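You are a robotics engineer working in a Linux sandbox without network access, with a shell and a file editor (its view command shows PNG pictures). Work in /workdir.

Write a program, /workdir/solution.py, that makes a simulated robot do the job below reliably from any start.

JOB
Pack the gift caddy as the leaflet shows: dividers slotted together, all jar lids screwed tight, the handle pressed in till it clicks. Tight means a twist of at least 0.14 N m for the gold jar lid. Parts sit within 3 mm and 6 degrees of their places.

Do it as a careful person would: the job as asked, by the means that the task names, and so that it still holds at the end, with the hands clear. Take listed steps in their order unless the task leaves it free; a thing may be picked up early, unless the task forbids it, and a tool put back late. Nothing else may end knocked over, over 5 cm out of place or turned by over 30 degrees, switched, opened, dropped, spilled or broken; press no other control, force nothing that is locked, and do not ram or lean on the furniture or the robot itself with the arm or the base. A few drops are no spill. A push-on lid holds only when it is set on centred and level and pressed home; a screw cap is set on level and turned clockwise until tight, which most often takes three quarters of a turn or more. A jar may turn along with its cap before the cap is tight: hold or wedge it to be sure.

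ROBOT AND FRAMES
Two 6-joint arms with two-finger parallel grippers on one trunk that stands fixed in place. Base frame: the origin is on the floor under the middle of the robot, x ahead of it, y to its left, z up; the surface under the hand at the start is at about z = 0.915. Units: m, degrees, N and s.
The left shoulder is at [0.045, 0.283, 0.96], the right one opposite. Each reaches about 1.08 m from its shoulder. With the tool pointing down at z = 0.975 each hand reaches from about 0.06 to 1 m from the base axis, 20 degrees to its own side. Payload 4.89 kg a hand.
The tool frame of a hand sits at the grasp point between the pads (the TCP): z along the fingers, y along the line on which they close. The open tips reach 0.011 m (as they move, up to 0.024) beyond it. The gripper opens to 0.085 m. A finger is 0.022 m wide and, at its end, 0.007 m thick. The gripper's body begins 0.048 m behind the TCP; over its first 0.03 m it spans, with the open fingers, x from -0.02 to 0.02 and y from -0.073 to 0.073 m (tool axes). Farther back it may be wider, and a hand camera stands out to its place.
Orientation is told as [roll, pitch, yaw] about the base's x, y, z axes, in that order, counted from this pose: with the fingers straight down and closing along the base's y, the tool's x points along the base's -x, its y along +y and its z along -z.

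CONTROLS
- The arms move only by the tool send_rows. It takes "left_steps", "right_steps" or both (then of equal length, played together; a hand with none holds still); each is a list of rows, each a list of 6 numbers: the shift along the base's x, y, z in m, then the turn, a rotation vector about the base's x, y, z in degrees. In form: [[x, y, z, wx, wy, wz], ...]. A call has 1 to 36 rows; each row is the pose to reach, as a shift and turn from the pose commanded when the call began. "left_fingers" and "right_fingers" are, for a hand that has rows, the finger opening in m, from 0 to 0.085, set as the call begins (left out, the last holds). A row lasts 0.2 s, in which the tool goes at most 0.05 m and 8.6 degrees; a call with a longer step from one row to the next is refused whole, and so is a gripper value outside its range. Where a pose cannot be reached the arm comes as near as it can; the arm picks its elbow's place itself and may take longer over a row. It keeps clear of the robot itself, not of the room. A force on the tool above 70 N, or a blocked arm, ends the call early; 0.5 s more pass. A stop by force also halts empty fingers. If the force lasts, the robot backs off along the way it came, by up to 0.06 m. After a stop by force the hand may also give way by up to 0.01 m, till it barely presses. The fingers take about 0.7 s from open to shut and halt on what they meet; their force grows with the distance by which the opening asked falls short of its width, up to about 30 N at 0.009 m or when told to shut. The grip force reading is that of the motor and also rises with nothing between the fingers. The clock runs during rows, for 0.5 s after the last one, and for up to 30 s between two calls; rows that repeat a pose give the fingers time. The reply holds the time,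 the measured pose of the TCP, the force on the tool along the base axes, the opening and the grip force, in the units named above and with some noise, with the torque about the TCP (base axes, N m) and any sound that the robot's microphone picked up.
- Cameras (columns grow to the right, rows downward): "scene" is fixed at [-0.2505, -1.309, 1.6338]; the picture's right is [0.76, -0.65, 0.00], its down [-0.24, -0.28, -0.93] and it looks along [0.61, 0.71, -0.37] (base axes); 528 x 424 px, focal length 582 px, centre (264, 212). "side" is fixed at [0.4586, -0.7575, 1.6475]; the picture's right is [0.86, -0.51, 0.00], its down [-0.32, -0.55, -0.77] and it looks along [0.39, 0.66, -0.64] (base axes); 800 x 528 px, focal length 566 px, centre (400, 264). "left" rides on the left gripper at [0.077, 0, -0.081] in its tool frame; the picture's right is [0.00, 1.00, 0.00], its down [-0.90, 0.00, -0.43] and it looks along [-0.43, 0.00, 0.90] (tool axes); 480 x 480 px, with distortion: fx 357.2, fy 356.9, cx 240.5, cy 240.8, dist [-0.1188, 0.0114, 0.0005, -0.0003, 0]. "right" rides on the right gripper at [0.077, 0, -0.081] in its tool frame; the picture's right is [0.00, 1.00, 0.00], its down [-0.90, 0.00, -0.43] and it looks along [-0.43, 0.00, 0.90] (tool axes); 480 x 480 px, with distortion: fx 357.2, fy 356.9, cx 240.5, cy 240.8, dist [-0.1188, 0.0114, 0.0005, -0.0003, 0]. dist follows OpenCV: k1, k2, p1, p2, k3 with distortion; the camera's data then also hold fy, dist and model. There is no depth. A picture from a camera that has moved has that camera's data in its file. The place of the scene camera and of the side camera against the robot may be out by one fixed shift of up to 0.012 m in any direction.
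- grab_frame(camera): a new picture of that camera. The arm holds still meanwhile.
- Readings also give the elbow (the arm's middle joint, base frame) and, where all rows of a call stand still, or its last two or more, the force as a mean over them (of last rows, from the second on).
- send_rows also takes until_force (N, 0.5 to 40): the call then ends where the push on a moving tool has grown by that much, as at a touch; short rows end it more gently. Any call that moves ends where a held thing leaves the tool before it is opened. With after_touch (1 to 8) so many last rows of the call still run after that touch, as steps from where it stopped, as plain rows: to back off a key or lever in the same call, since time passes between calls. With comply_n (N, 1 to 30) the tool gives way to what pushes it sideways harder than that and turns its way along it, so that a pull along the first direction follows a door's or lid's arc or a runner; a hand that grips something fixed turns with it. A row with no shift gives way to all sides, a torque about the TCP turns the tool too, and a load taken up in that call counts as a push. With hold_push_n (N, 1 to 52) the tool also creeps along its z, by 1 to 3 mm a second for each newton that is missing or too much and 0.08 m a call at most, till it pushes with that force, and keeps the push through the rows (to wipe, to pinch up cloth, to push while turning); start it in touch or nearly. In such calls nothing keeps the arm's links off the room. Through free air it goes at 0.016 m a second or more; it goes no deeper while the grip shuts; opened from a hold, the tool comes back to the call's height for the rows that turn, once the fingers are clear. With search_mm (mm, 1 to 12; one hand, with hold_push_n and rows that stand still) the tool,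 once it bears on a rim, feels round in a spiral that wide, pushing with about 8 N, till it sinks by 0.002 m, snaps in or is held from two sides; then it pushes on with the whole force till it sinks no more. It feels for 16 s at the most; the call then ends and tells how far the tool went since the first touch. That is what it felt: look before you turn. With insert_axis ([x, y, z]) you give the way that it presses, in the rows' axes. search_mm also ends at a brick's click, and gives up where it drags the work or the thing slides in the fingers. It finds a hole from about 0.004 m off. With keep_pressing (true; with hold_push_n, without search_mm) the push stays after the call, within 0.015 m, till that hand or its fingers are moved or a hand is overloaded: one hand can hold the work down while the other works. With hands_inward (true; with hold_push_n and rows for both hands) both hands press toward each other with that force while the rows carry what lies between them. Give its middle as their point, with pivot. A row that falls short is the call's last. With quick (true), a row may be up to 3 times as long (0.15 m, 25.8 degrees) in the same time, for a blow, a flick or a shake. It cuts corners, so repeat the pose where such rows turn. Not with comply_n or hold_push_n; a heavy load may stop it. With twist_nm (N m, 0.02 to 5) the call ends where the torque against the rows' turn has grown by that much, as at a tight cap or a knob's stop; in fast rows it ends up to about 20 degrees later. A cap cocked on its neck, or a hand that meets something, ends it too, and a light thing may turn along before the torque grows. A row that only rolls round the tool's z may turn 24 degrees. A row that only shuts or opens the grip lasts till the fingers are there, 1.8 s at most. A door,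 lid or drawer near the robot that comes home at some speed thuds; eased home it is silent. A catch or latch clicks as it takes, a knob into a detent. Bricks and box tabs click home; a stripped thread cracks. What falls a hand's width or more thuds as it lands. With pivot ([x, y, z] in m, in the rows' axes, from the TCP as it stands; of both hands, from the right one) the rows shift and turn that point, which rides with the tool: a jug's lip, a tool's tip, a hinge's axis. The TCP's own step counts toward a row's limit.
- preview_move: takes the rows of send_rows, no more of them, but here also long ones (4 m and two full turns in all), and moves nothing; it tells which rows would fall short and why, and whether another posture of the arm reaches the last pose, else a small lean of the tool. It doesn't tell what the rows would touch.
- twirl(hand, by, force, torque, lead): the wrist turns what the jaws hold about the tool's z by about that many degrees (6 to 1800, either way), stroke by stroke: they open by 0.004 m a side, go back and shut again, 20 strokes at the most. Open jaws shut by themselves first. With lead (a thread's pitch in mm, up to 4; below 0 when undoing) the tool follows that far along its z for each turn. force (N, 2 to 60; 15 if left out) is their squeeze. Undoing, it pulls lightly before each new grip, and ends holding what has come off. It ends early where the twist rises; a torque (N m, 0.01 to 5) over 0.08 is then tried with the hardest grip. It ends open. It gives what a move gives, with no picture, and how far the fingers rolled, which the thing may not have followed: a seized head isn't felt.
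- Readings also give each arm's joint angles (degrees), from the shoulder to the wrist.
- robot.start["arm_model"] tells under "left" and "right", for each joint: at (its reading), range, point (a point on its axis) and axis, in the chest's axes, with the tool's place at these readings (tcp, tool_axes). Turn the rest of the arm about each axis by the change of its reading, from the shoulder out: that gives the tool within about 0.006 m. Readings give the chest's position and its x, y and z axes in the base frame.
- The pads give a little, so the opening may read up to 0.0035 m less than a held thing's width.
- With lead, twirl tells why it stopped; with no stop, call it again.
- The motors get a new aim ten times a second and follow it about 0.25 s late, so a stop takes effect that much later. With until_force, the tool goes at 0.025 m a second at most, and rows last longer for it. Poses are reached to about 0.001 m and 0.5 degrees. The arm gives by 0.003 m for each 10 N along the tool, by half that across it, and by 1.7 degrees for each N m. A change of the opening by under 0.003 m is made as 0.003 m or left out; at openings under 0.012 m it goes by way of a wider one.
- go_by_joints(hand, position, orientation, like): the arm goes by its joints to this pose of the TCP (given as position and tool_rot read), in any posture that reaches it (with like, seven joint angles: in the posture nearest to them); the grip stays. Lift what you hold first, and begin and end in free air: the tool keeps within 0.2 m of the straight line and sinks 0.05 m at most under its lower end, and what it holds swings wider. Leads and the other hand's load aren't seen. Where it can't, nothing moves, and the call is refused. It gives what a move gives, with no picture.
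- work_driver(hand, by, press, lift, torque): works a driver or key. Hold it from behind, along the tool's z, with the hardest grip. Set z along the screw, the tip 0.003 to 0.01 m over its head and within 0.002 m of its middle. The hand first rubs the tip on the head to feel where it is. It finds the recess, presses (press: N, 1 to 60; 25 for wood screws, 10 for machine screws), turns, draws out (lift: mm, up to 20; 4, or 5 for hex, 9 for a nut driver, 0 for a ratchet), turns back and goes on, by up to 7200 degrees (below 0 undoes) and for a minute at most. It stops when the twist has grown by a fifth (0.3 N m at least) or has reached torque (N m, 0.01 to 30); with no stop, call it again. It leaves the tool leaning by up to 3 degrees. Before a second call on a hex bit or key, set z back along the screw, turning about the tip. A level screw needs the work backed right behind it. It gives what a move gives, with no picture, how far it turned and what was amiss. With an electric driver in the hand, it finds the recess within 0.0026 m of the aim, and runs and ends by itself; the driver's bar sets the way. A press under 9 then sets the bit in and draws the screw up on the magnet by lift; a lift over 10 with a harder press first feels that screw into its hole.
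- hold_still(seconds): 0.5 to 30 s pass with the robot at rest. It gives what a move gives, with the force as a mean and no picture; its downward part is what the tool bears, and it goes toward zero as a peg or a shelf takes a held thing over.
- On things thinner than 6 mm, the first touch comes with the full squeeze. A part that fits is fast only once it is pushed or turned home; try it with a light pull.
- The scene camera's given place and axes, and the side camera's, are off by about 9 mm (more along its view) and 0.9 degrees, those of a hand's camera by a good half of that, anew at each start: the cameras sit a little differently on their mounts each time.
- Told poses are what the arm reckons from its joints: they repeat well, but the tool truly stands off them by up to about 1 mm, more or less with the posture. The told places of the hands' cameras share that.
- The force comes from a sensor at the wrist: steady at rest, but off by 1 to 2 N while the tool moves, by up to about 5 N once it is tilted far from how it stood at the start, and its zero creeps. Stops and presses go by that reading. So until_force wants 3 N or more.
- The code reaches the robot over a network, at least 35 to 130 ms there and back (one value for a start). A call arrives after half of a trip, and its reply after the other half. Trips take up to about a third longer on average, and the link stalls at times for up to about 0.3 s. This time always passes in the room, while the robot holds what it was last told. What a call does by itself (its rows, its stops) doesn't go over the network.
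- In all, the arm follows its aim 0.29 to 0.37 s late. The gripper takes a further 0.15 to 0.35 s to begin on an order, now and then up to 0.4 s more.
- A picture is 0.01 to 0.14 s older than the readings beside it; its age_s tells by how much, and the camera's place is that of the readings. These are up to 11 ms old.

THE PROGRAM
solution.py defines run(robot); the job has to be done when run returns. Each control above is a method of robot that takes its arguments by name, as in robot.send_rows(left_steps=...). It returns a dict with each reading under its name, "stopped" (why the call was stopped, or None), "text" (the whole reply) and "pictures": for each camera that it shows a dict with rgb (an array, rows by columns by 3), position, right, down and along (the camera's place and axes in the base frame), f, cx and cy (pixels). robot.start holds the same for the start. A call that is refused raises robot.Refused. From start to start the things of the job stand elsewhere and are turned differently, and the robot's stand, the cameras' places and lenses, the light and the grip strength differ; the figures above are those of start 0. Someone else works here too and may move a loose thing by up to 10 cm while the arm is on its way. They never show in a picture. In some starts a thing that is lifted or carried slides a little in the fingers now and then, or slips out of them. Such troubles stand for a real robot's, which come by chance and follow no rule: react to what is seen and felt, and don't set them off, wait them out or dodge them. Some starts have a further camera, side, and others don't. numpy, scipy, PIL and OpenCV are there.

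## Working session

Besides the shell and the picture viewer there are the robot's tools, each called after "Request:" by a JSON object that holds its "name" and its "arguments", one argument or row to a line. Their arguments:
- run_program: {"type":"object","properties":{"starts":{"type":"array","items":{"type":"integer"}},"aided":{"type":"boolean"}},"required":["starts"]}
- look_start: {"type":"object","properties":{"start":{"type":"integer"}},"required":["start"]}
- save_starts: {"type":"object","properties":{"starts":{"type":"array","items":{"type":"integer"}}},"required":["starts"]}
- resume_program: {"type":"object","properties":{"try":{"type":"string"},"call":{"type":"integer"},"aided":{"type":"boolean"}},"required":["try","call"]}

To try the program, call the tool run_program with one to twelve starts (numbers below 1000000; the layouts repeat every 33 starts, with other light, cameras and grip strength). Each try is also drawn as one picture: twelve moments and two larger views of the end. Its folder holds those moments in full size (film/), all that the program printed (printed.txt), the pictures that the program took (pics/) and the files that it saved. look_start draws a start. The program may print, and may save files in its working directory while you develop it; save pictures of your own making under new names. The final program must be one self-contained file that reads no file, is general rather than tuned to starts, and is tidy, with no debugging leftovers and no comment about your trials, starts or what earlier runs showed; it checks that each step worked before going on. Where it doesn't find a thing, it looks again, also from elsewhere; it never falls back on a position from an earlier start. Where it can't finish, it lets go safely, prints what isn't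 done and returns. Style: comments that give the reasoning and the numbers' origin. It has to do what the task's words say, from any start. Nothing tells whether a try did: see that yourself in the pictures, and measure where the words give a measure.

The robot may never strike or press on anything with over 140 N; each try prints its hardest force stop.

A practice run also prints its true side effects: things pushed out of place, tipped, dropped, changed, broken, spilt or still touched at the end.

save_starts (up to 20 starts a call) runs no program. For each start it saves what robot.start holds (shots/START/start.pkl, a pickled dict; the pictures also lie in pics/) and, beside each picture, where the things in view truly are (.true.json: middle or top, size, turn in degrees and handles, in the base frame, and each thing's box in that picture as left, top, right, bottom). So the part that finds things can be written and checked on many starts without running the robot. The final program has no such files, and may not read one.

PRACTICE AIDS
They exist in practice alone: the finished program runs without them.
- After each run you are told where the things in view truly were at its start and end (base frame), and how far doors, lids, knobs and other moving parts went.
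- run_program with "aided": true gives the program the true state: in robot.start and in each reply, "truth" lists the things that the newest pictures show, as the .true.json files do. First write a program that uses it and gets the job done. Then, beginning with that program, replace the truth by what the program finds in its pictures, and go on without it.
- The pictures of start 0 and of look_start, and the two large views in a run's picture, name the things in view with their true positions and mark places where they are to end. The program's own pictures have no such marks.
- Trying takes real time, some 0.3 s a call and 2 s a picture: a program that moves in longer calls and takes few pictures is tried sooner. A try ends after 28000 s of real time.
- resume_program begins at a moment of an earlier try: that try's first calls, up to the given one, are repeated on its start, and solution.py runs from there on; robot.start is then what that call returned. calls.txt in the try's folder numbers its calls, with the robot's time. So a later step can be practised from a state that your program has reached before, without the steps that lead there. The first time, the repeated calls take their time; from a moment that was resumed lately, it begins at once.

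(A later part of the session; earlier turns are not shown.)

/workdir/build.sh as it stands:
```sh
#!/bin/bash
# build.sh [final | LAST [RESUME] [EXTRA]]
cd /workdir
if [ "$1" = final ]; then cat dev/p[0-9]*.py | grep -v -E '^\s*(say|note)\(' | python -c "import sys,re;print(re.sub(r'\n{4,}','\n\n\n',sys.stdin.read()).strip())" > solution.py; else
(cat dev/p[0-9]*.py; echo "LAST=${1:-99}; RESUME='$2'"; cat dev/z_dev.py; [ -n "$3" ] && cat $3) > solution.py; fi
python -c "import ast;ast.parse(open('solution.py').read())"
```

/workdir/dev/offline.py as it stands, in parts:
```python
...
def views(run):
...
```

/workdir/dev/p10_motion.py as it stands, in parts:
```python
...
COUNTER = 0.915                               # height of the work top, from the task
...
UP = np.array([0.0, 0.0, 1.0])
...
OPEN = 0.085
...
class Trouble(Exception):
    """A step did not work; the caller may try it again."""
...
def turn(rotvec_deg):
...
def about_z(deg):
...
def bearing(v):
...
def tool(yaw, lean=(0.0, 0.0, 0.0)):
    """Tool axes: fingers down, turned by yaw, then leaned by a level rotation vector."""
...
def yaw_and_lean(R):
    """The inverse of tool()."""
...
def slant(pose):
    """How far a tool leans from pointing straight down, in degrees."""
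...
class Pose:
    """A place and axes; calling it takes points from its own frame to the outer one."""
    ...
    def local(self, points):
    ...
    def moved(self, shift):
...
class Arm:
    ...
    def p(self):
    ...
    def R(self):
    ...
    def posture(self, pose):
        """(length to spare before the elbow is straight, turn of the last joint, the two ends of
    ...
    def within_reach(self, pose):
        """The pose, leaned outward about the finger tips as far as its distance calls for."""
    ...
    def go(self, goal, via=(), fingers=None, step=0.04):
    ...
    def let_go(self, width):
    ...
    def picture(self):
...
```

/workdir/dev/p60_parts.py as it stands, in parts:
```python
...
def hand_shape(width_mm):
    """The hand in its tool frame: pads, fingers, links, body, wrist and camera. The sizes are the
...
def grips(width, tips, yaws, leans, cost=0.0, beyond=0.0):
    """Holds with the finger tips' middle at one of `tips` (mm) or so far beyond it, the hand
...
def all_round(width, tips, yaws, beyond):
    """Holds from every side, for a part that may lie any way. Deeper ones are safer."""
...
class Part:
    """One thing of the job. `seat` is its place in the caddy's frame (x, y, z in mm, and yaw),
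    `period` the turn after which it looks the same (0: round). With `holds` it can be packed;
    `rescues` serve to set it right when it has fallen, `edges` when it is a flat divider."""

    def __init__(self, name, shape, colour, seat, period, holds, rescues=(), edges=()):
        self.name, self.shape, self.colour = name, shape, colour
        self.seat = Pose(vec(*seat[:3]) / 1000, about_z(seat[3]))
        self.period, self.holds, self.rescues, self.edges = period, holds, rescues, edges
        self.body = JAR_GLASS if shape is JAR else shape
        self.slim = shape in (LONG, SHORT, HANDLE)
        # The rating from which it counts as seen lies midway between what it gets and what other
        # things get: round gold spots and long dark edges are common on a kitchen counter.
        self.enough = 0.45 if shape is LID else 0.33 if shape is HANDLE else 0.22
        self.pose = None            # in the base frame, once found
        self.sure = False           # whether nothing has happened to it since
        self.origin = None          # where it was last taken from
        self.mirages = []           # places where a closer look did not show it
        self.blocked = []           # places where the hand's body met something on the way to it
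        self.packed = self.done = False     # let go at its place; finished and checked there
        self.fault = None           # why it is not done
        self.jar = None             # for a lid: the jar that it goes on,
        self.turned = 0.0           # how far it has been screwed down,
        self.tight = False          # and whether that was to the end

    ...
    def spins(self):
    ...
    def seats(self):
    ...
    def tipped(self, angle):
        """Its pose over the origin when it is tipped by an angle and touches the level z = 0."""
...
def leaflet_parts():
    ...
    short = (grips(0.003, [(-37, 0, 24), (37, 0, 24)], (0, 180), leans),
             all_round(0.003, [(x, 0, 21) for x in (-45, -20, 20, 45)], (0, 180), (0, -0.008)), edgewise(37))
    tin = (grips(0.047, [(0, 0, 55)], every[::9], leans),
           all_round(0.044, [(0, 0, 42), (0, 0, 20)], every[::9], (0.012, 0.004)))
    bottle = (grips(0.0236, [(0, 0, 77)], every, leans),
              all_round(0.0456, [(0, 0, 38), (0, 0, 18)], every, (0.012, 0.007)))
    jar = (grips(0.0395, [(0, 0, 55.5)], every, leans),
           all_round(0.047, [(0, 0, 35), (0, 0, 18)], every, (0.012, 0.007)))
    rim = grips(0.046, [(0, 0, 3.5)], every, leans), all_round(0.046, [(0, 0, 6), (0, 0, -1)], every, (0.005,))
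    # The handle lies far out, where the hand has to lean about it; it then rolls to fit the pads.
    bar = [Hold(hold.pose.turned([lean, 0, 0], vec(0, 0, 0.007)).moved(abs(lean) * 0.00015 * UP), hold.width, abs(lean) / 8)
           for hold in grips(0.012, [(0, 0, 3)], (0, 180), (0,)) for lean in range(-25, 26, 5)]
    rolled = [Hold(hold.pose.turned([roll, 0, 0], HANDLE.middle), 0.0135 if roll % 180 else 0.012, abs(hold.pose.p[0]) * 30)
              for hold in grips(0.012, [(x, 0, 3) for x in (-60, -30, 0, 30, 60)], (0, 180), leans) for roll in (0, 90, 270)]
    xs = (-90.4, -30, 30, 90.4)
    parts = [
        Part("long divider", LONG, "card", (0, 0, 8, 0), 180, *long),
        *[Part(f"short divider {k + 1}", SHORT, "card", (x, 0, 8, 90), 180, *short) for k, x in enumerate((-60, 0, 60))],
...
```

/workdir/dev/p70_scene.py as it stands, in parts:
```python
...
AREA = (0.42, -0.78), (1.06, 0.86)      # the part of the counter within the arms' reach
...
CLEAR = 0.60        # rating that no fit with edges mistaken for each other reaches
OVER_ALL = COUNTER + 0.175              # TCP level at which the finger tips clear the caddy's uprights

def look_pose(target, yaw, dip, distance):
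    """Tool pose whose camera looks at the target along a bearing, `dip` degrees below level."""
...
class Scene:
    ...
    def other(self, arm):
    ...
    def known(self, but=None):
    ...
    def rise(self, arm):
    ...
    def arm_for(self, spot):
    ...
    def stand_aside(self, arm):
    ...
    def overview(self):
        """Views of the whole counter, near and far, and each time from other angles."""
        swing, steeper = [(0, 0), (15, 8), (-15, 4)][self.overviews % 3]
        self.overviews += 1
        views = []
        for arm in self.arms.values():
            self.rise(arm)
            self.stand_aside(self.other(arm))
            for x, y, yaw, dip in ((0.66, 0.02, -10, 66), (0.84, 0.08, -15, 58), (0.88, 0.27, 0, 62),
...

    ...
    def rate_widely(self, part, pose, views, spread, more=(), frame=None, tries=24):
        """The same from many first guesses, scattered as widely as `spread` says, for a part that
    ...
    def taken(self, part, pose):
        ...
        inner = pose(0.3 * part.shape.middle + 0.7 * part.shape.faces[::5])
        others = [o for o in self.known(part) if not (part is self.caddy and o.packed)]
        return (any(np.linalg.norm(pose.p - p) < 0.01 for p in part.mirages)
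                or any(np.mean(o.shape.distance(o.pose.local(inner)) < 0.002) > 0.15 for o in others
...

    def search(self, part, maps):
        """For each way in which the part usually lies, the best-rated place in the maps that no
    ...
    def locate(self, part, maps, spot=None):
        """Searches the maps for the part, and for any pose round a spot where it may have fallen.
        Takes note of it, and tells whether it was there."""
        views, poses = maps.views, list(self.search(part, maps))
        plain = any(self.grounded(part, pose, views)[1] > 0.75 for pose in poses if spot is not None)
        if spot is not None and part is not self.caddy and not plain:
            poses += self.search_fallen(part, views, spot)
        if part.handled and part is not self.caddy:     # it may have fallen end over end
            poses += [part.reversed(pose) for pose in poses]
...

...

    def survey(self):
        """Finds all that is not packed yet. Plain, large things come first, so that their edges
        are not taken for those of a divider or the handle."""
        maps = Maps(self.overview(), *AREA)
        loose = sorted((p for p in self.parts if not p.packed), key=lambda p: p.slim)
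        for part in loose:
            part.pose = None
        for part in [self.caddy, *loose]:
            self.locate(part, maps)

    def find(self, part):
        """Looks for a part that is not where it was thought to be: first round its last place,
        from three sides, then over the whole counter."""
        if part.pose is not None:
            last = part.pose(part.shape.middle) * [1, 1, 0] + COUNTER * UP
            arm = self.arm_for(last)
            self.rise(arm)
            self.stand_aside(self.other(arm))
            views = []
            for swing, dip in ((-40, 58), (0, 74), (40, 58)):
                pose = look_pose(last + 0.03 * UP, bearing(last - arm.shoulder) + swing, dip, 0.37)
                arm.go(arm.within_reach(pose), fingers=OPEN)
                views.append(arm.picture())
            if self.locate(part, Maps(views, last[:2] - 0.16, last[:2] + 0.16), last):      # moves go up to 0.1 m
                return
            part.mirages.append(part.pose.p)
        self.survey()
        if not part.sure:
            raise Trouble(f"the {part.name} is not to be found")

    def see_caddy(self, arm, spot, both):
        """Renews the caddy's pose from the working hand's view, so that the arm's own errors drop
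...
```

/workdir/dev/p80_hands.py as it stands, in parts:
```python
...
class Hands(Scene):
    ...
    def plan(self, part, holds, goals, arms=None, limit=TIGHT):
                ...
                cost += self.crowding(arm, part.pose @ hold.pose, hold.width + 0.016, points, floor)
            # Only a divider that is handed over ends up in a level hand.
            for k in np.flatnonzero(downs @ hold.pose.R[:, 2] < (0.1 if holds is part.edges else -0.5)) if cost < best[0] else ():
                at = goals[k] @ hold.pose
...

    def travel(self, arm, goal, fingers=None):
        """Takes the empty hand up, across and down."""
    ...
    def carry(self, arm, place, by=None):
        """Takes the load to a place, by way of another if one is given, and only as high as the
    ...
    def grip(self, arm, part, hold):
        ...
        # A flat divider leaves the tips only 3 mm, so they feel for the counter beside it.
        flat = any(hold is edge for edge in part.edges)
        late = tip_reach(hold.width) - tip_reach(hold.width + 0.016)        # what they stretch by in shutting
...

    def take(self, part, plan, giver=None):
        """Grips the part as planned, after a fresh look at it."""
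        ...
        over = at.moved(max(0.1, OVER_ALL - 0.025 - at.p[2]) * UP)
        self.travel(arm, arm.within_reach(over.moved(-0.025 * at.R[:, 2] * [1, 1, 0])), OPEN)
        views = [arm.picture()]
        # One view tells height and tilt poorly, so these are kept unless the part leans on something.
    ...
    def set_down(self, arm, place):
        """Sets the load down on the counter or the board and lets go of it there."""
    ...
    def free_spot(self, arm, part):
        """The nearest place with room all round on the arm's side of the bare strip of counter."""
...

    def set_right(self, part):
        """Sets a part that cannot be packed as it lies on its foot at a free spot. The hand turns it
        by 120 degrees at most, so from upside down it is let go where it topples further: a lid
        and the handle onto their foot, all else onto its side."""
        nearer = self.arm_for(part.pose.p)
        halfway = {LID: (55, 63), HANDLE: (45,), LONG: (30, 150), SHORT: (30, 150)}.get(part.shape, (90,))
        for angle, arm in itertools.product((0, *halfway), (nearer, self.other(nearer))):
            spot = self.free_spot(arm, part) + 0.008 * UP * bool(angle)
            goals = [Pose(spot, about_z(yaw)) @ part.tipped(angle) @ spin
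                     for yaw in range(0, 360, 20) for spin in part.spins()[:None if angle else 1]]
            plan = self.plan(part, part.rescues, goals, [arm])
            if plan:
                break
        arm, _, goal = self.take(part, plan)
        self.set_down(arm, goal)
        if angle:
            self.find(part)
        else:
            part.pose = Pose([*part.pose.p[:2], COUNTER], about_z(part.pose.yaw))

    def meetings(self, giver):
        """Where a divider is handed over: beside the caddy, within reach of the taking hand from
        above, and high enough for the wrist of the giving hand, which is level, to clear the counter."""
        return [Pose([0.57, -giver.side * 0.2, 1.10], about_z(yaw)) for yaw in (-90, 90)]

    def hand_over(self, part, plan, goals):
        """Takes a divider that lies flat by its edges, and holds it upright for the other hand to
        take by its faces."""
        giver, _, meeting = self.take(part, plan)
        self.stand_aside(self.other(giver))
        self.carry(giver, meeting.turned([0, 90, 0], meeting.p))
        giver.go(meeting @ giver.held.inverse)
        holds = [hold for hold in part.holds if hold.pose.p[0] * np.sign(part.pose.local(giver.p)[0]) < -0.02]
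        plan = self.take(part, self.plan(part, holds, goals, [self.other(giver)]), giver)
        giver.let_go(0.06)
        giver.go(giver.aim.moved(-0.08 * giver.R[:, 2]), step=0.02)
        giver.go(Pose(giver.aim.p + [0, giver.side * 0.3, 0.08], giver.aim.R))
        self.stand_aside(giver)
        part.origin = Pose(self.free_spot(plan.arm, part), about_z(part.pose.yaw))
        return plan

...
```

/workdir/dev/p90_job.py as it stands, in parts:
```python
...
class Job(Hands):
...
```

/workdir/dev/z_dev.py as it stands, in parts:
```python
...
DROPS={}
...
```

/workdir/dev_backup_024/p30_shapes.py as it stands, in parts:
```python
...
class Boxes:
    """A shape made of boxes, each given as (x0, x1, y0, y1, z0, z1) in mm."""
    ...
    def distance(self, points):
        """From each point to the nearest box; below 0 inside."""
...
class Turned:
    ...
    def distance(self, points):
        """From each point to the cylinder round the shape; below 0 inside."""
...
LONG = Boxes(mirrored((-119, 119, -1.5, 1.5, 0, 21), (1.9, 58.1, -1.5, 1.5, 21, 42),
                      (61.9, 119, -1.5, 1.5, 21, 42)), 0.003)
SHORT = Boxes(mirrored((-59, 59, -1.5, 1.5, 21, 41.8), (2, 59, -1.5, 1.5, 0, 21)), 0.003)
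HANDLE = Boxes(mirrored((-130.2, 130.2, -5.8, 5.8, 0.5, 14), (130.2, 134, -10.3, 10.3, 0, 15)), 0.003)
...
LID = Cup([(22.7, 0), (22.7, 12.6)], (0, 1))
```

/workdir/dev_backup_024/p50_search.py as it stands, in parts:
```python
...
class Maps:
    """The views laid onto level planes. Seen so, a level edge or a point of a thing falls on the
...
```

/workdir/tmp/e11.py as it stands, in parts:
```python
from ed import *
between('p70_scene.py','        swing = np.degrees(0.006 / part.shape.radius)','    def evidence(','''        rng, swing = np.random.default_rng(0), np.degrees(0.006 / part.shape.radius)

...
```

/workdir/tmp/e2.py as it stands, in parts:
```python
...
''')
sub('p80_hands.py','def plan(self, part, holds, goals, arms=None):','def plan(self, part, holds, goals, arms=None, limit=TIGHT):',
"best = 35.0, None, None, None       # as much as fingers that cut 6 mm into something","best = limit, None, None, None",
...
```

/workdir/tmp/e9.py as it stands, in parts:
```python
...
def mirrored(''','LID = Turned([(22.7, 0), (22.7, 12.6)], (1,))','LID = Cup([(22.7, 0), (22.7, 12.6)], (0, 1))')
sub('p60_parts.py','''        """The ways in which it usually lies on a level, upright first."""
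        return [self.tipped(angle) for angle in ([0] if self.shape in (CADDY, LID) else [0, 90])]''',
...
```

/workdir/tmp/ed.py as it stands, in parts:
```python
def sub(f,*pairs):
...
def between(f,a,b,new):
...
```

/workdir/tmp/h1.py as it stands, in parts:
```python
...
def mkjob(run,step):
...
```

```bash
cd /workdir && cat dev/offline.py tmp/h1.py tmp/h4.py tmp/vm.py tmp/ed.py
```

```text
import pickle,glob,os,sys,time,types
src=''.join(open(f).read() for f in sorted(glob.glob('/workdir/dev/p[0-9]*.py')))
exec(compile(src,'parts','exec'))
def say(*w): pass
def note(*w): pass
np.set_printoptions(precision=4,suppress=True,linewidth=170)
def load(run): return pickle.load(open(run+'/data.pkl','rb'))
def mkview(d,mount=None,gain=np.ones(3)):
    arm=types.SimpleNamespace(p=d['p'],R=d['R'],width=d['width'],gain=gain,mount=np.zeros(6) if mount is None else mount)
    return View(d['shot'],arm)
def mounts(run):
    f=run+'/mounts.pkl'
    if not os.path.exists(f):
        S=load(run)['shots']
        pickle.dump({h:solve_mount([mkview(S[f'{h[0]}cal{i}']) for i in range(5)])[0] for h in('left','right')},open(f,'wb'))
    return pickle.load(open(f,'rb'))
def views(run):
    D=load(run); M=mounts(run)
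    G={h:counter_gain([mkview(D['shots'][f'{h[0]}cal{i}'],M[h]) for i in range(5)]) for h in M}
    return {k:mkview(d,M[d['arm']],G[d['arm']]) for k,d in D['shots'].items()},D['truth']
def bgr(v,sc=1): return cv2.resize(np.ascontiguousarray(v.rgb[...,::-1].astype(np.uint8)),None,fx=sc,fy=sc,interpolation=cv2.INTER_CUBIC)
def dots(im,px,col,sc=1,r=1):
    for u,w in np.reshape(px,(-1,2)):
        if abs(u)<5000 and abs(w)<5000: cv2.circle(im,(int((u+.5)*sc*16-8),int((w+.5)*sc*16-8)),int(r*16),col,-1,cv2.LINE_AA,4)
def grid_im(ims,cols):
    ims=list(ims); H=max(i.shape[0] for i in ims); W=max(i.shape[1] for i in ims)
    ims=[cv2.copyMakeBorder(i,0,H-i.shape[0],0,W-i.shape[1],cv2.BORDER_CONSTANT) for i in ims]
    while len(ims)%cols: ims.append(ims[0]*0)
    return np.vstack([np.hstack(ims[i:i+cols]) for i in range(0,len(ims),cols)])
def ortho(v,o,ex,ey,xr,yr,s=5,step=10):
    """rectify onto plane o+a*ex+b*ey, ranges in mm, b upward"""
    a=np.arange(xr[0],xr[1],1/s); b=np.arange(yr[1],yr[0],-1/s); A,B=np.meshgrid(a,b)
    P=o+A[...,None]/1000*np.array(ex)+B[...,None]/1000*np.array(ey)
    px=v.project(P).astype(np.float32)
    im=cv2.remap(v.rgb.astype(np.float32),px,None,cv2.INTER_CUBIC)[...,::-1].clip(0,255).astype(np.uint8).copy()
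    for x in range(int(np.ceil(xr[0]/step))*step,int(xr[1]),step):
        for y in range(int(np.ceil(yr[0]/step))*step,int(yr[1]),step):
            cv2.circle(im,(int(round((x-xr[0])*s)),int(round((yr[1]-y)*s))),1,(255,255,0),-1)
        cv2.putText(im,str(x),(int((x-xr[0])*s)-8,im.shape[0]-3),0,.35,(255,255,255),1)
    for y in range(int(np.ceil(yr[0]/step))*step,int(yr[1]),step): cv2.putText(im,str(y),(0,int((yr[1]-y)*s)+3),0,.35,(255,255,255),1)
    return im
def vload(run,n):
    d=pickle.load(open(f'{run}/v{n:04d}.pkl','rb')); v=mkview(d,d['mount'],d['gain']); v.truth=d['truth']; v.arm=d['arm']; return v
def rot(im): return np.ascontiguousarray(im[::-1,::-1])
def overlay(v,items,sc=1.5):
    im=bgr(v,sc)
    for sh,P in items: dots(im,v.project(P(shown_edges(sh,P,v)[0])),(0,255,255),sc,.8)
    return rot(im)
def crop(v,items,c,R,size=360):
    u,w=v.project(c); k=size/2/R
    M=np.float32([[-k,0,size/2+k*u],[0,-k,size/2+k*w]])
    im=cv2.warpAffine(v.rgb[...,::-1].astype(np.uint8).copy(),M,(size,size),flags=cv2.INTER_CUBIC)
    for sh,P in items: dots(im,v.project(P(shown_edges(sh,P,v)[0]))@M[:,:2].T+M[:,2],(255,255,0),1,1)
    return im
KEY={'lid':'lid','cocoa':'cocoa','tea':'tea t','long':'long','short':'short'}
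def truth_of(part,truth):
    k=part.name.split()[0]; return [t for t in truth if KEY.get(k,k) in t['name']]
def true_pose(part,t):
    R=about_z(t['yaw']); mid=np.array([0,0,.033]) if part.shape is JAR else np.array([0,0,.068]) if part.shape is CADDY else part.shape.middle
    return Pose(np.array(t['centre'])-R@mid,R)
def scene():
    s=Scene.__new__(Scene); s.caddy,s.parts=caddy_part(),leaflet_parts(); return s
def survey_views(run,ns=(12,14,16,18,20,22,34,36,38,40,42,44)):
    vs=[vload(run,n) for n in ns]; T={}
    import json
    s=int(run.split('start')[-1])
    for v in vs:
        for t in v.truth: T[t['name'],tuple(np.round(t['centre'],2))]=t
    return vs,list(T.values())
import sys; sys.path.insert(0,'/workdir/dev')
from offline import *
def mkjob(run,step):
    S=pickle.load(open(f'/workdir/runs/{run}/s{step}.pkl','rb'))
    R=types.SimpleNamespace(start={**S['reply'],'arm_model':S['model'],'chest position':S['chest']})
    job=Job(R)
    for n,(m,g) in S['arms'].items(): job.arms[n].mount,job.arms[n].gain=m,g
    for p,d in zip([job.caddy,*job.parts],S['parts']):
        for k,v in d.items(): setattr(p,k,Pose(*v) if k=='pose' and v is not None else v)
    return job
if __name__=='__main__':
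    job=mkjob('021_start4',4); part=job.parts[2]
    part.pose=Pose([0.64,0.2301,1.0902],about_z(90))
    for yaw in (90,-90):
        part.pose=Pose([0.64,0.2301,1.0902],about_z(yaw))
        near=part.pose.local(vec(0.6191, 0.193, 1.111))[0]
        hs=[h for h in part.holds if h.pose.p[0]*np.sign(near)<-0.02]
        for h in hs:
            at=part.pose@h.pose; a=job.arms['right']
            print(yaw,at.p,np.round(np.r_[yaw_and_lean(at.R)]),a.posture(at),[np.round(a.posture(job.caddy.pose@s@h.pose),2) for s in part.seats()])
from h1 import *
import offline
offline.say=lambda *w: print('     ',*w)
def show(part,pose,r,tag=''):
    if pose is None: return print('     ',tag,'none')
    c=pose(part.shape.middle); ts=truth_of(part,V[-1].truth); t=min(ts,key=lambda t:np.linalg.norm(c[:2]-t['centre'][:2])) if ts else None
    print('     ',tag,f'r={r:.2f} tilt {pose.tilt:.0f}',(np.round((c-t['centre'])*1000,1),t['tilt']) if t else '')
offline.note=show
CASES=[('022_start18',6,4,(164,166,168),(0.70,0.082)),('022_start18',7,5,(216,218,220),(0.697,0.03)),('022_start18',10,8,(304,306,308),(0.839,-0.335)),('022_start18',10,8,(320,322,324),(0.9,-0.38)),
 ('022_start18',15,13,(600,602,604),(0.759,-0.275)),('022_start18',15,13,(621,623,625),(0.6,-0.378)),('022_start18',15,13,(632,634,636),(0.6,-0.378)),
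 ('021_start4',4,2,(152,154,156),(0.62,0.25)),('021_start4',4,2,(127,129,131),(0.62,0.2)),('022_start0',9,7,(224,226,228),(0.912,-0.388)),
 ('024_start0',11,9,(398,400,402),(0.62,-0.26)),('024_start0',11,9,(449,451,453),(0.62,-0.26)),('024_start0',11,9,(418,420,422),(0.62,-0.26)),('024_start0',12,10,(541,543,545),(0.632,0.06)),('024_start0',9,7,(292,294,296),(0.555,0.12))]
def case(run,step,k,ns,xy,ims):
    global V
    job=mkjob(run,step); part=job.parts[k]; V=[vload('/workdir/runs/'+run,n) for n in ns]
    part.origin=part.pose; last=vec(*xy,COUNTER); t=time.time(); print(run,part.name,ns)
    ok=job.locate(part,Maps(V,last[:2]-.16,last[:2]+.16),last); print('      ',ok,round(time.time()-t,1),'s')
    ims+= [crop(v,[(part.shape,part.pose)],part.pose(part.shape.middle),900*part.shape.radius+12,200) for v in V[:2]]
if __name__=='__main__':
    ims=[]
    for c in CASES: case(*c,ims)
    cv2.imwrite('a.png',grid_im(ims,6))
# vm.py run scale cols n...
import sys,pickle,cv2,numpy as np,glob
run=glob.glob(f'/workdir/runs/{sys.argv[1]}*')[0]; sc=float(sys.argv[2]); cols=int(sys.argv[3]); ims=[]
for n in sys.argv[4:]:
    d=pickle.load(open(f'{run}/v{int(n):04d}.pkl','rb'))
    im=cv2.resize(np.ascontiguousarray(d['shot']['rgb'][::-1,::-1,::-1]),None,fx=sc,fy=sc,interpolation=cv2.INTER_CUBIC); cv2.putText(im,n,(5,15),0,.5,(0,255,255),1); ims.append(im)
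while len(ims)%cols: ims.append(ims[0]*0)
cv2.imwrite('/workdir/tmp/a.png',np.vstack([np.hstack(ims[i:i+cols]) for i in range(0,len(ims),cols)]))
def sub(f,*pairs):
    f='/workdir/dev/'+f; s=open(f).read()
    for a,b in zip(pairs[::2],pairs[1::2]):
        assert a in s,(f,a[:60]); s=s.replace(a,b)
    open(f,'w').write(s)
def between(f,a,b,new):
    f='/workdir/dev/'+f; s=open(f).read(); i=s.index(a); j=s.index(b,i+1) if b else len(s)
    open(f,'w').write(s[:i]+new+s[j:])
```

```bash
cd /workdir && awk -F'[# ]' '$2>=770' runs/027_start111/log.txt | grep -v -e 'STOP' -e 'own caddy' -e 'side caddy' -e rivals | cut -c1-140 | head -90
```

```text
#770 ==== step 15 t 1514.5000 cpu 110
#770 plan lid 2 0.4000 right [10.  0.  0. -0.] [30. -0.  0.  0.] 0
#774 hover lid 2 r=0.73 [ 0.739  -0.1107  0.924 ] 0.0 t0.0 err [-0.   1.3  0.3] 81.0 tilt 0
#778 grip lid 2 0.0462 t 1532.5000
#782 TROUBLE Trouble('the lid 2 was dropped (test) at 14/17') t 1543.2000
#791  lid 2 r=0.75 [ 0.7025 -0.0258  0.9276] 180.0 t180.0 err [0.5 0.2 0.3] 31.0 tilt 180
#791 plan lid 2 16.9100 right [-40.  40.  48.  -0.] [ 10.   9. -53.   0.] 63
#794 hover lid 2 r=0.45 [ 0.7021 -0.026   0.9276] -179.3 t180.0 err [ 0.1 -0.   0.3] 31.7 tilt 180
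#798 grip lid 2 0.0459 t 1608.9000
#811  lid 2 r=0.66 [ 0.6583 -0.238   0.9276] 83.6 t180.0 err [ 0.3 -0.   0.3] -148.4 tilt 180
#811 plan lid 2 16.9000 right [ 64. -56.  28.   0.] [ 10.   9. -53.   0.] 63
#814 hover lid 2 r=0.67 [ 0.6591 -0.2371  0.9277] 87.5 t179.9 err [1.1 0.9 0.4] -144.5 tilt 180
#818 grip lid 2 0.0451 t 1667.7000
#831  lid 2 r=0.67 [ 0.6527 -0.2392  0.9276] 45.0 t180.0 err [-0.3  0.8  0.3] -167.0 tilt 180
#831 plan lid 2 16.9000 right [ 65. -57.  27.   0.] [ 10.   9. -53.   0.] 63
#834 hover lid 2 r=0.55 [ 0.6536 -0.2384  0.9276] 45.7 t179.9 err [0.6 1.6 0.3] -166.3 tilt 180
#838 grip lid 2 0.0459 t 1723.3000
#851  lid 2 r=0.68 [ 0.6572 -0.2523  0.9276] -12.9 t180.0 err [0.2 0.7 0.3] -170.9 tilt 180
#851 TROUBLE Trouble('there is no room to take the lid 2') t 1751.0000
#857  lid 2 r=0.67 [ 0.6572 -0.2524  0.9276] -110.8 t180.0 err [0.2 0.6 0.3] 91.2 tilt 180
#857 plan lid 2 16.9500 right [-71.  60.  21.  -0.] [ 10.   9. -53.   0.] 63
#860 hover lid 2 r=0.58 [ 0.6577 -0.2536  0.9274] -110.4 t179.9 err [ 0.7 -0.6  0.1] 91.6 tilt 180
#864 grip lid 2 0.0455 t 1799.7000
#877  lid 2 r=0.63 [ 0.6606 -0.2598  0.9276] -102.5 t180.0 err [0.6 0.2 0.3] 44.5 tilt 180
#877 plan lid 2 16.9500 right [-72.  60.  19.  -0.] [ 10.   9. -53.   0.] 63
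#880 hover lid 2 r=0.58 [ 0.6609 -0.2608  0.9274] -102.0 t179.9 err [ 0.9 -0.8  0.1] 45.0 tilt 180
#884 grip lid 2 0.0455 t 1858.7000
#897  lid 2 r=0.65 [ 0.6535 -0.2426  0.9276] -13.5 t180.0 err [0.5 0.4 0.3] 28.5 tilt 180
#897 plan lid 2 16.9100 right [ 66. -58.  25.   0.] [ 10.   9. -53.   0.] 63
#900 hover lid 2 r=0.59 [ 0.6544 -0.2418  0.9276] -12.8 t179.9 err [1.4 1.2 0.3] 29.2 tilt 180
#904 grip lid 2 0.0455 t 1913.9000
#917  lid 2 r=0.65 [ 0.654  -0.2479  0.9276] -0.0 t180.0 err [-0.   0.1  0.3] 77.0 tilt 180
#917 TROUBLE Trouble('there is no room to take the lid 2') t 1941.7000
#923  lid 2 r=0.69 [ 0.654  -0.2476  0.9276] -0.0 t180.0 err [0.  0.4 0.3] 77.0 tilt 180
#923 plan lid 2 16.9200 right [ 70. -59.  22.   0.] [ 10.   9. -53.   0.] 63
#926 hover lid 2 r=0.59 [ 0.6555 -0.2469  0.9277] 3.9 t179.9 err [1.5 1.1 0.4] 80.9 tilt 180
#930 grip lid 2 0.0462 t 1989.6000
#943  lid 2 r=0.68 [ 0.6547 -0.2509  0.9276] -153.0 t180.0 err [-0.3  0.1  0.3] -17.0 tilt 180
#943 plan lid 2 16.9600 right [-73.  60.  18.  -0.] [ 10.   9. -53.   0.] 63
#946 hover lid 2 r=0.48 [ 0.6543 -0.2511  0.9276] -152.3 t180.0 err [-0.7 -0.1  0.3] -16.3 tilt 180
#950 grip lid 2 0.0459 t 2051.0000
#963  lid 2 r=0.70 [ 0.6564 -0.2624  0.9276] 180.0 t180.0 err [0.4 0.6 0.3] -101.0 tilt 180
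#963 plan lid 2 16.9400 right [-70.  59.  22.  -0.] [ 10.   9. -53.   0.] 63
#966 hover lid 2 r=0.65 [ 0.6569 -0.2637  0.9275] -179.6 t179.9 err [ 0.9 -0.7  0.2] -100.6 tilt 180
#970 grip lid 2 0.0455 t 2111.7000
#983  lid 2 r=0.71 [ 0.6552 -0.2454  0.9276] -46.8 t180.0 err [0.2 0.6 0.3] -53.8 tilt 180
#983 TROUBLE Trouble('there is no room to take the lid 2') t 2139.9000
#989  lid 2 r=0.67 [ 0.6549 -0.2454  0.9276] 159.8 t180.0 err [-0.1  0.6  0.3] 152.8 tilt 180
#989 plan lid 2 16.9200 right [ 70. -59.  22.   0.] [ 10.   9. -53.   0.] 63
#992 hover lid 2 r=0.52 [ 0.6562 -0.2447  0.9277] 163.7 t179.9 err [1.2 1.3 0.4] 156.7 tilt 180
#996 grip lid 2 0.0455 t 2190.4000
#1009  lid 2 r=0.73 [ 0.6589 -0.2673  0.9276] 83.7 t180.0 err [-0.1 -0.3  0.3] 177.7 tilt 180
#1009 plan lid 2 16.9700 right [-76.  61.  15.  -0.] [ 10.   9. -53.   0.] 63
#1013 hover lid 2 r=0.54 [ 0.6598 -0.2673  0.9276] 87.7 t179.9 err [ 0.7 -0.3  0.3] -178.3 tilt 180
#1017 grip lid 2 0.0459 t 2254.0000
#1030  lid 2 r=0.74 [ 0.6594 -0.2634  0.9276] -158.1 t180.0 err [ 0.4 -0.4  0.3] -110.1 tilt 180
#1030 plan lid 2 16.9900 right [-78.  62.  13.  -0.] [ 10.   9. -53.   0.] 63
#1034 hover lid 2 r=0.57 [ 0.6603 -0.2632  0.9274] -157.6 t179.9 err [ 1.4 -0.2  0.1] -109.6 tilt 180
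#1038 grip lid 2 0.0462 t 2316.0000
#1051  lid 2 r=0.67 [ 0.654  -0.2561  0.9276] 180.0 t180.0 err [ 0.  -0.1  0.3] 147.0 tilt 180
#1051 TROUBLE Trouble('there is no room to take the lid 2') t 2344.3000
#1057  lid 2 r=0.64 [ 0.6541 -0.2564  0.9276] -54.6 t180.0 err [ 0.1 -0.4  0.3] -87.6 tilt 180
#1057 plan lid 2 16.9700 right [-75.  61.  17.  -0.] [ 10.   9. -53.   0.] 63
#1060 hover lid 2 r=0.64 [ 0.6549 -0.2572  0.9275] -54.1 t179.9 err [ 0.9 -1.2  0.2] -87.1 tilt 180
#1064 grip lid 2 0.0455 t 2396.8000
#1077  lid 2 r=0.71 [ 0.6556 -0.2478  0.9276] -11.6 t180.0 err [0.6 0.2 0.3] -133.6 tilt 180
#1077 plan lid 2 16.9100 right [ 68. -59.  23.   0.] [ 10.   9. -53.   0.] 63
#1080 hover lid 2 r=0.69 [ 0.6564 -0.247   0.9277] -7.7 t179.9 err [1.4 1.  0.4] -129.7 tilt 180
#1084 grip lid 2 0.0455 t 2454.6000
#1097  lid 2 r=0.69 [ 0.6565 -0.2577  0.9276] 24.2 t180.0 err [0.5 0.3 0.3] -8.8 tilt 180
#1097 plan lid 2 16.9800 right [-76.  61.  15.  -0.] [ 10.   9. -53.   0.] 63
#1101 hover lid 2 r=0.63 [ 0.6569 -0.2585  0.9274] 24.6 t179.9 err [ 0.9 -0.5  0.1] -8.4 tilt 180
#1105 grip lid 2 0.0455 t 2517.8000
#1118  lid 2 r=0.70 [ 0.6576 -0.257   0.9276] -180.0 t180.0 err [ 0.6 -0.   0.3] 72.0 tilt 180
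#1118 TROUBLE Trouble('there is no room to take the lid 2') t 2545.9000
#1118 ==== step 16 t 2545.9000 cpu 373
#1118 plan lid 3 0.2300 right [ 0.  0.  0. -0.] [40. -0.  0.  0.] 0
#1121 hover lid 3 r=0.72 [ 0.7704 -0.3456  0.924 ] 0.0 t0.0 err [ 11.4 -96.6   0.3] 80.0 tilt 0
#1125 grip lid 3 0.0459 t 2569.8000
#1129 TROUBLE Trouble('the lid 3 was dropped (test) at 16/32') t 2581.4000
#1138  lid 3 r=0.80 [ 0.7241 -0.1177  0.924 ] -0.2 t0.0 err [107.1 -55.7 -57.7] 29.8 tilt 0
#1138 plan lid 3 0.2300 right [10.  0.  0. -0.] [40. -0.  0.  0.] 0
#1141 hover lid 3 r=0.74 [ 0.7237 -0.1172  0.924 ] -0.2 t0.0 err [106.7 -55.2 -57.7] 29.8 tilt 0
#1145 grip lid 3 0.0459 t 2614.8000
#1149 held lid 3 r=0.69 [ 0.7 -0.5 -1.4]
#1149 held lid 3 r=0.69 [0.6169 0.0581 1.0048] 29.8 t0.1 err [ -0.1 120.2  23.1] 59.8 tilt 0
#1153 down [-0.0707  0.4787  6.5872] [-0.2 -0.6  0. ]
#1156 down [ 1.6293 -0.1213  7.5872] [ 0.  -1.5  0.8]
#1159 down [-1.2707 -0.0213  7.8872] [-0.3 -1.   1.6]
#1162 down [-0.7707  1.2787  0.7872] [-0.2 -1.2  1.1]
```

```bash
cd /workdir && cat tmp/rp.py; python tmp/rp.py 027 794 807 right
```

```text
# rp.py run a b hand : short table of replies
import sys,re,glob
run=glob.glob(f'/workdir/runs/{sys.argv[1]}*')[0]; a,b=int(sys.argv[2]),int(sys.argv[3]); h=sys.argv[4]
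for blk in open(run+'/replies.txt').read().split('\n#'):
    n=int(blk.lstrip('#').split()[0])
    if a<=n<=b and 'grab_frame' not in blk.split('\n')[0]:
        g=lambda k:(re.search(h+'_'+k+r'[^:]*: (.*)',blk) or [0,''])[1].replace(' ','')
        print(blk.split('\n')[0].replace("'",'').replace('send_rows ','').replace(h+'_','')[:95],'|',g('position'),g('tool_rot'),'F',g('wrist_force'),'T',g('ft_torque'),g('width'))
795 {steps: 2, fingers: 0.062} | [0.7277,-0.0508,1.0671] [28.3,52.8,-15.9] F [-0.5,-1.8,-0.6] T [0.18,0.0,-0.29] 0.0622
796 {steps: 9, until_force: 5} | [0.7294,-0.0497,0.9473] [0.5,62.9,-39.1] F [0.0,-2.3,0.7] T [0.09,-0.02,-0.33] 0.0622
797 {steps: 9, until_force: 4.0} | [0.7142,-0.0354,0.9362] [0.3,63.1,-38.7] F [-0.1,-1.8,-0.4] T [0.18,0.03,-0.31] 0.0622
798 {steps: 2, fingers: 0.034} | [0.7142,-0.0355,0.9364] [0.2,63.1,-38.7] F [-0.1,-1.7,-0.2] T [0.2,0.06,-0.33] 0.0459
799 {steps: 36} | [0.6024,-0.2581,0.9812] [4.7,-50.7,6.1] F [-0.1,-2.1,0.3] T [0.19,0.01,0.22] 0.0459
800 {steps: 6} | [0.5994,-0.2632,0.9916] [-0.2,-53.9,10.0] F [-0.2,-2.3,-0.3] T [0.22,-0.06,0.25] 0.0459
801 {steps: 10, until_force: 4.0} | [0.6003,-0.2634,0.9585] [-0.2,-53.9,10.0] F [-0.7,-1.6,0.0] T [0.13,-0.07,0.18] 0.0459
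802 {steps: 3, until_force: 4.0} | [0.6003,-0.2634,0.9574] [-0.2,-53.9,10.0] F [-0.7,-1.5,0.6] T [0.11,0.0,0.15] 0.0459
803 {steps: 2, fingers: 0.0529} | [0.6003,-0.2634,0.9574] [-0.2,-53.9,10.0] F [-0.3,-1.7,0.9] T [0.12,0.05,0.2] 0.0529
804 {steps: 5} | [0.5808,-0.2673,0.9723] [-0.2,-53.9,10.0] F [-0.7,-2.3,0.0] T [0.21,-0.08,0.25] 0.0529
805 {steps: 5} | [0.5805,-0.2674,1.09] [-0.2,-53.9,10.0] F [-1.1,-1.7,-0.4] T [0.17,-0.18,0.17] 0.0529
806 {steps: 16, fingers: 0.085} | [0.5194,-0.2146,1.1871] [0.5,-6.7,-24.3] F [-0.2,-1.1,0.5] T [0.17,-0.01,0.03] 0.0851
```

```bash
cd /workdir && cp -r dev dev_backup_027 && cd tmp && cat > e1.py <<'EOF'
from ed import *
sub('p60_parts.py',
'''    `rescues` serve to set it right when it has fallen, `edges` when it is a flat divider."""''',
'''    when it has fallen, `rescues` serve to set it right and `passes` to hand it to the other hand."""''',
'holds, rescues=(), edges=()):','holds, rescues=(), passes=()):',
'self.period, self.holds, self.rescues, self.edges = period, holds, rescues, edges',
'self.period, self.holds, self.rescues, self.passes = period, holds, rescues, passes',
'''    rim = grips(0.046, [(0, 0, 3.5)], every, leans), all_round(0.046, [(0, 0, 6), (0, 0, -1)], every, (0.005,))
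''','''    rim = (grips(0.046, [(0, 0, 3.5)], every, leans),
           all_round(0.046, [(0, 0, 6), (0, 0, -1)], every, (0.005,)), all_round(0.046, [(0, 0, 6)], every, (0.006,)))
''')
sub('p70_scene.py',
'''        others = [o for o in self.known(part) if not (part is self.caddy and o.packed)]
''','''        others = [o for o in self.known(part) if o is not part.jar and not (part is self.caddy and o.packed)]
''',
'''        views, poses = maps.views, list(self.search(part, maps))
''','''        views, poses = maps.views, list(self.search(part, maps))
        if part.handled and part is not self.caddy:     # it may have fallen right onto its seat
            spread = 0.002, 0.002, 0.003, *[np.degrees(0.002 / part.shape.radius)] * 3
            poses.append(self.rate_widely(part, self.caddy.pose @ part.seat, views, spread, tries=8)[0])
''')
between('p70_scene.py','    def survey(self):','    def see_caddy','''    def survey(self):
        """Searches the whole counter for all that is missing. Plain, large things come first, so
        that their edges are not taken for those of a divider or the handle."""
        maps = Maps(self.overview(), *AREA)
        for part in sorted([self.caddy, *self.parts], key=lambda part: part.slim):
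            if not (part.sure or part.packed):
                self.locate(part, maps)

    def find(self, part):
        """Looks for a part that is not where it was thought to be: first round its last place,
        from three sides, then over the whole counter."""
        part.sure = False
        if part.pose is not None:
            last = part.pose(part.shape.middle) * [1, 1, 0] + COUNTER * UP
            arm = self.arm_for(last)
            self.rise(arm)
            self.stand_aside(self.other(arm))
            views, (more, steeper) = [], ANGLES[(self.overviews - 1) % 3]
            for swing, dip in ((-40, 58), (0, 74), (40, 58)):
                pose = look_pose(last + 0.03 * UP, bearing(last - arm.shoulder) + swing + more, dip + steeper, 0.37)
                arm.go(arm.within_reach(pose), fingers=OPEN)
                views.append(arm.picture())
            part.mirages = [p for p in part.mirages if p is not part.pose.p]
            if self.locate(part, Maps(views, last[:2] - 0.16, last[:2] + 0.16), last):      # moves go up to 0.1 m
                return
            part.mirages.append(part.pose.p)
        self.survey()
        if not part.sure:
            raise Trouble(f"the {part.name} is not to be found")

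''')
sub('p70_scene.py','''        swing, steeper = [(0, 0), (15, 8), (-15, 4)][self.overviews % 3]
''','''        swing, steeper = ANGLES[self.overviews % 3]
''',
'''OVER_ALL = COUNTER''','''ANGLES = (0, 0), (15, 8), (-15, 4)      # each new search looks from further round, and more steeply
OVER_ALL = COUNTER''')
sub('p80_hands.py',
'''            # Only a divider that is handed over ends up in a level hand.
''','''            # Only a part that is handed over ends up in a level hand.
''','holds is part.edges','holds is part.passes',
'flat = any(hold is edge for edge in part.edges)','flat = part.slim and any(hold is edge for edge in part.passes)',
'''        self.travel(arm, arm.within_reach(over.moved(-0.025 * at.R[:, 2] * [1, 1, 0])), OPEN)
''','''        self.travel(arm, arm.within_reach(over.moved(-0.025 * at.R[:, 2] * [1, 1, 0])), hold.width + 0.016)
''')
between('p80_hands.py','    def set_right(self, part):',None,'''    def set_right(self, part):
        """Sets a part that cannot be packed as it lies on its foot at a free spot. The hand turns it
        by 120 degrees at most, so from upside down it is laid or toppled onto its side first, and
        a lid is only brought to where there is room to take it for a hand-over."""
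        nearer = self.arm_for(part.pose.p)
        halfway = {LID: (180,), HANDLE: (45,), LONG: (30, 150), SHORT: (30, 150)}.get(part.shape, (90,))
        for angle, arm in itertools.product((0, *halfway), (nearer, self.other(nearer))):
            spot = self.free_spot(arm, part) + 0.008 * UP * bool(angle)
            goals = [Pose(spot, about_z(yaw)) @ part.tipped(angle) @ spin
                     for yaw in range(0, 360, 20) for spin in part.spins()[:None if angle % 180 else 1]]
            plan = self.plan(part, part.rescues, goals, [arm])
            if plan:
                break
        arm, _, goal = self.take(part, plan)
        self.set_down(arm, goal)
        if angle:
            self.find(part)
        else:
            part.pose = Pose([*part.pose.p[:2], COUNTER], about_z(part.pose.yaw))

    def meetings(self, part, giver):
        """Where a part is handed over: beside the caddy, within reach of the taking hand from above,
        and high enough for the wrist of the giving hand, which is level, to clear the counter.
        A divider is upright there; a lid that lay upside down is still tipped by 40 degrees."""
        meeting = Pose([0.57, -giver.side * 0.2, 1.10], about_z(90) if part.slim else turn([0, 40, 0]))
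        return [meeting @ spin for spin in part.spins()]

    def hand_over(self, part, plan, goals):
        """Turns a flat divider or a lid that lies upside down further than one hand can."""
        giver, _, meeting = self.take(part, plan)
        level = meeting @ giver.held.inverse
        self.stand_aside(self.other(giver))
        self.carry(giver, Pose(level.p, tool(yaw_and_lean(level.R)[0])) @ giver.held)
        giver.go(level)
        # The taking fingers close across the giving ones, and on a divider's other half.
        given = part.pose.inverse @ giver.pose
        holds = [hold for hold in part.holds if abs(hold.pose.R[:, 1] @ given.R[:, 1]) < 0.2
                 and (not part.slim or hold.pose.p[0] * np.sign(given.p[0]) < -0.02)]
        plan = self.take(part, self.plan(part, holds, goals, [self.other(giver)]), giver)
        giver.let_go(plan.hold.width * (not part.slim) + 0.06 if False else giver.gripped + 0.018)
        giver.go(giver.aim.moved(-0.08 * giver.R[:, 2]), step=0.02)
        giver.go(Pose(giver.aim.p + [0, giver.side * 0.3, 0.08], giver.aim.R))
        self.stand_aside(giver)
        part.origin = Pose(self.free_spot(plan.arm, part), about_z(part.pose.yaw))
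        return plan

    def pick_up(self, part, goals):
        """Gets the part into a hand the right way up for one of the goals, however it lies."""
        for _ in range(3):
            plan, giver = self.plan(part, part.holds, goals), self.arm_for(part.pose.p)
            if plan:
                break
            plan = part.passes and part.pose.tilt > 60 and self.plan(part, part.passes, self.meetings(part, giver), [giver])
            if plan:
                return self.hand_over(part, plan, goals)
            self.set_right(part)
        return self.take(part, plan or None)
'''.replace("plan.hold.width * (not part.slim) + 0.06 if False else ",""))
EOF
python e1.py && cat > h5.py <<'EOF'
from h1 import *
import offline
offline.say=lambda *w: print('     ',*(w[0] if isinstance(w[0],tuple) else w))
job=mkjob('027_start111',15); part=job.parts[13]
for xy in [(0.7025,-0.0258),(0.658,-0.238),(0.72,-0.4),(0.70,0.1),(0.83,-0.3)]:
    part.pose=Pose([*xy,0.9276],turn([180,0,0])); giver=job.arm_for(part.pose.p)
    t=time.time(); plan=job.plan(part,part.passes,job.meetings(part,giver),[giver]); print(xy,round(time.time()-t,1))
    if not plan: continue
    level=plan.goal@plan.hold.pose; print('   level',level.p,slant(level),giver.posture(level))
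    part.pose=plan.goal; given=plan.hold.pose
    holds=[hold for hold in part.holds if abs(hold.pose.R[:,1]@given.R[:,1])<0.2]
    p2=job.plan(part,holds,[job.caddy.pose@s for s in part.seats()],[job.other(giver)])
    at=part.pose@p2.hold.pose; H=hand_shape(46); 
    pts=at(Boxes((np.stack([hand_shape(62).lo,hand_shape(62).hi],-1).reshape(-1,6)*1000),0.005).points)
    print('   taker',at.p,slant(at),'gap',H.distance(level.local(pts)).min())
EOF
python h5.py
```

```text
      plan lid 2 23.95 right [-40.  35.  41.  -0.] [  0.  -0. -86.   0.] 40
(0.7025, -0.0258) 2.4
   level [0.5585 0.2    1.1057] 86.0 (np.float64(0.16855193522345924), np.float64(-5.8930441349139615), array([[0.3101, 0.1897, 1.0233],
       [0.4212, 0.1147, 1.0233]]))
      plan lid 2 12.31 left [-103.    9.   38.   -0.] [-40.   5.   6.  -0.] 0
   taker [0.5855 0.1971 1.1193] 39.27434845283756 gap 0.008087963167109122
      plan lid 2 23.84 right [ 0. -0. 54.  0.] [ -0.  -0. -86.   0.] 40
(0.658, -0.238) 0.7
   level [0.5585 0.2    1.1057] 86.0 (np.float64(0.16855193522345913), np.float64(-5.893044134913952), array([[0.3101, 0.1897, 1.0233],
       [0.4212, 0.1147, 1.0233]]))
      plan lid 2 12.31 left [-103.    9.   38.   -0.] [-40.   5.   6.  -0.] 0
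   taker [0.5855 0.1971 1.1193] 39.274348452837586 gap 0.008087963167109068
      plan lid 2 23.86 right [-40.  35.  41.  -0.] [  0.  -0. -86.   0.] 40
(0.72, -0.4) 0.6
   level [0.5585 0.2    1.1057] 86.0 (np.float64(0.16855193522345924), np.float64(-5.8930441349139615), array([[0.3101, 0.1897, 1.0233],
       [0.4212, 0.1147, 1.0233]]))
      plan lid 2 12.31 left [-103.    9.   38.   -0.] [-40.   5.   6.  -0.] 0
   taker [0.5855 0.1971 1.1193] 39.27434845283756 gap 0.008087963167109122
      plan lid 2 23.89 left [ 30. -27.  47.   0.] [  0.   0. -86.   0.] 40
(0.7, 0.1) 2.5
   level [ 0.5585 -0.2     1.1057] 86.0 (np.float64(0.16855193522345913), np.float64(5.89304413491395), array([[ 0.3101, -0.1897,  1.0233],
       [ 0.4212, -0.1147,  1.0233]]))
      plan lid 2 12.3 right [77.  9. 38. -0.] [30.  4. -7.  0.] 0
   taker [ 0.5855 -0.2029  1.1193] 39.27434845283756 gap 0.008087963167109122
      plan lid 2 25.47 right [-130.   41.  -35.    0.] [  0.  -0. -86.   0.] 40
(0.83, -0.3) 0.6
   level [0.5585 0.2    1.1057] 86.0 (np.float64(0.16855193522345924), np.float64(-5.893044134913955), array([[0.3101, 0.1897, 1.0233],
       [0.4212, 0.1147, 1.0233]]))
      plan lid 2 12.31 left [-103.    9.   38.   -0.] [-40.   5.   6.  -0.] 0
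   taker [0.5855 0.1971 1.1193] 39.27434845283756 gap 0.008087963167109124
```

```bash
cd /workdir/tmp && python - <<'EOF'
from ed import *
sub('p60_parts.py','''    rim = (grips(0.046, [(0, 0, 3.5)], every, leans),
           all_round(0.046, [(0, 0, 6), (0, 0, -1)], every, (0.005,)), all_round(0.046, [(0, 0, 6)], every, (0.006,)))
''','''    rim = (grips(0.046, [(0, 0, 3.5)], every, leans),
           all_round(0.046, [(0, 0, 6), (0, 0, -1)], every, (0.005,)), all_round(0.046, [(0, 0, -1)], every, (0.005,)))
''')
EOF
python h5.py | cut -c1-110 | head -12
cat > ../dev/x10.py <<'EOF'
MAXT=9; MAXP=3
DROPS.update({'lid 2':[-1],'handle':[-2]})
Job.sequence=lambda s:[s.caddy,s.parts[8],s.parts[9],s.parts[12],s.parts[13],s.parts[16]]
_attempt=Job.attempt
def _attempt2(self,part):
    if part.name=='lid 1':
        arm=self.arms['right']; spot=self.free_spot(arm,part)+0.002*UP
        goals=[Pose(spot,about_z(y))@part.tipped(105)@s for y in range(0,360,20) for s in part.spins()]
        plan=self.plan(part,part.rescues,goals,[arm],99)
        self.take(part,plan); self.set_down(arm,plan.goal); part.sure=False
    _attempt(self,part)
Job.attempt=_attempt2
EOF
cd .. && ./build.sh 99 "" dev/x10.py
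```

```text
      plan lid 2 14.55 right [-40.  40.  48.  -0.] [ -0.  -0. -77.   0.] 40
(0.7025, -0.0258) 2.3
   level [0.5534 0.2    1.1029] 77.0 (np.float64(0.18834596176225438), np.float64(-18.387194319902765), array(
       [0.4072, 0.0934, 1.0649]]))
      plan lid 2 12.31 left [-103.    9.   38.   -0.] [-40.   5.   6.  -0.] 0
   taker [0.5855 0.1971 1.1193] 39.27434845283756 gap 0.009457750133167088
      plan lid 2 14.56 right [ 70. -59.  22.   0.] [  0.   0. -77.   0.] 40
(0.658, -0.238) 0.7
   level [0.5534 0.2    1.1029] 77.0 (np.float64(0.18834596176225438), np.float64(-18.38719431990274), array([
       [0.4072, 0.0934, 1.0649]]))
      plan lid 2 12.31 left [-103.    9.   38.   -0.] [-40.   5.   6.  -0.] 0
   taker [0.5855 0.1971 1.1193] 39.274348452837586 gap 0.009457750133167091
```

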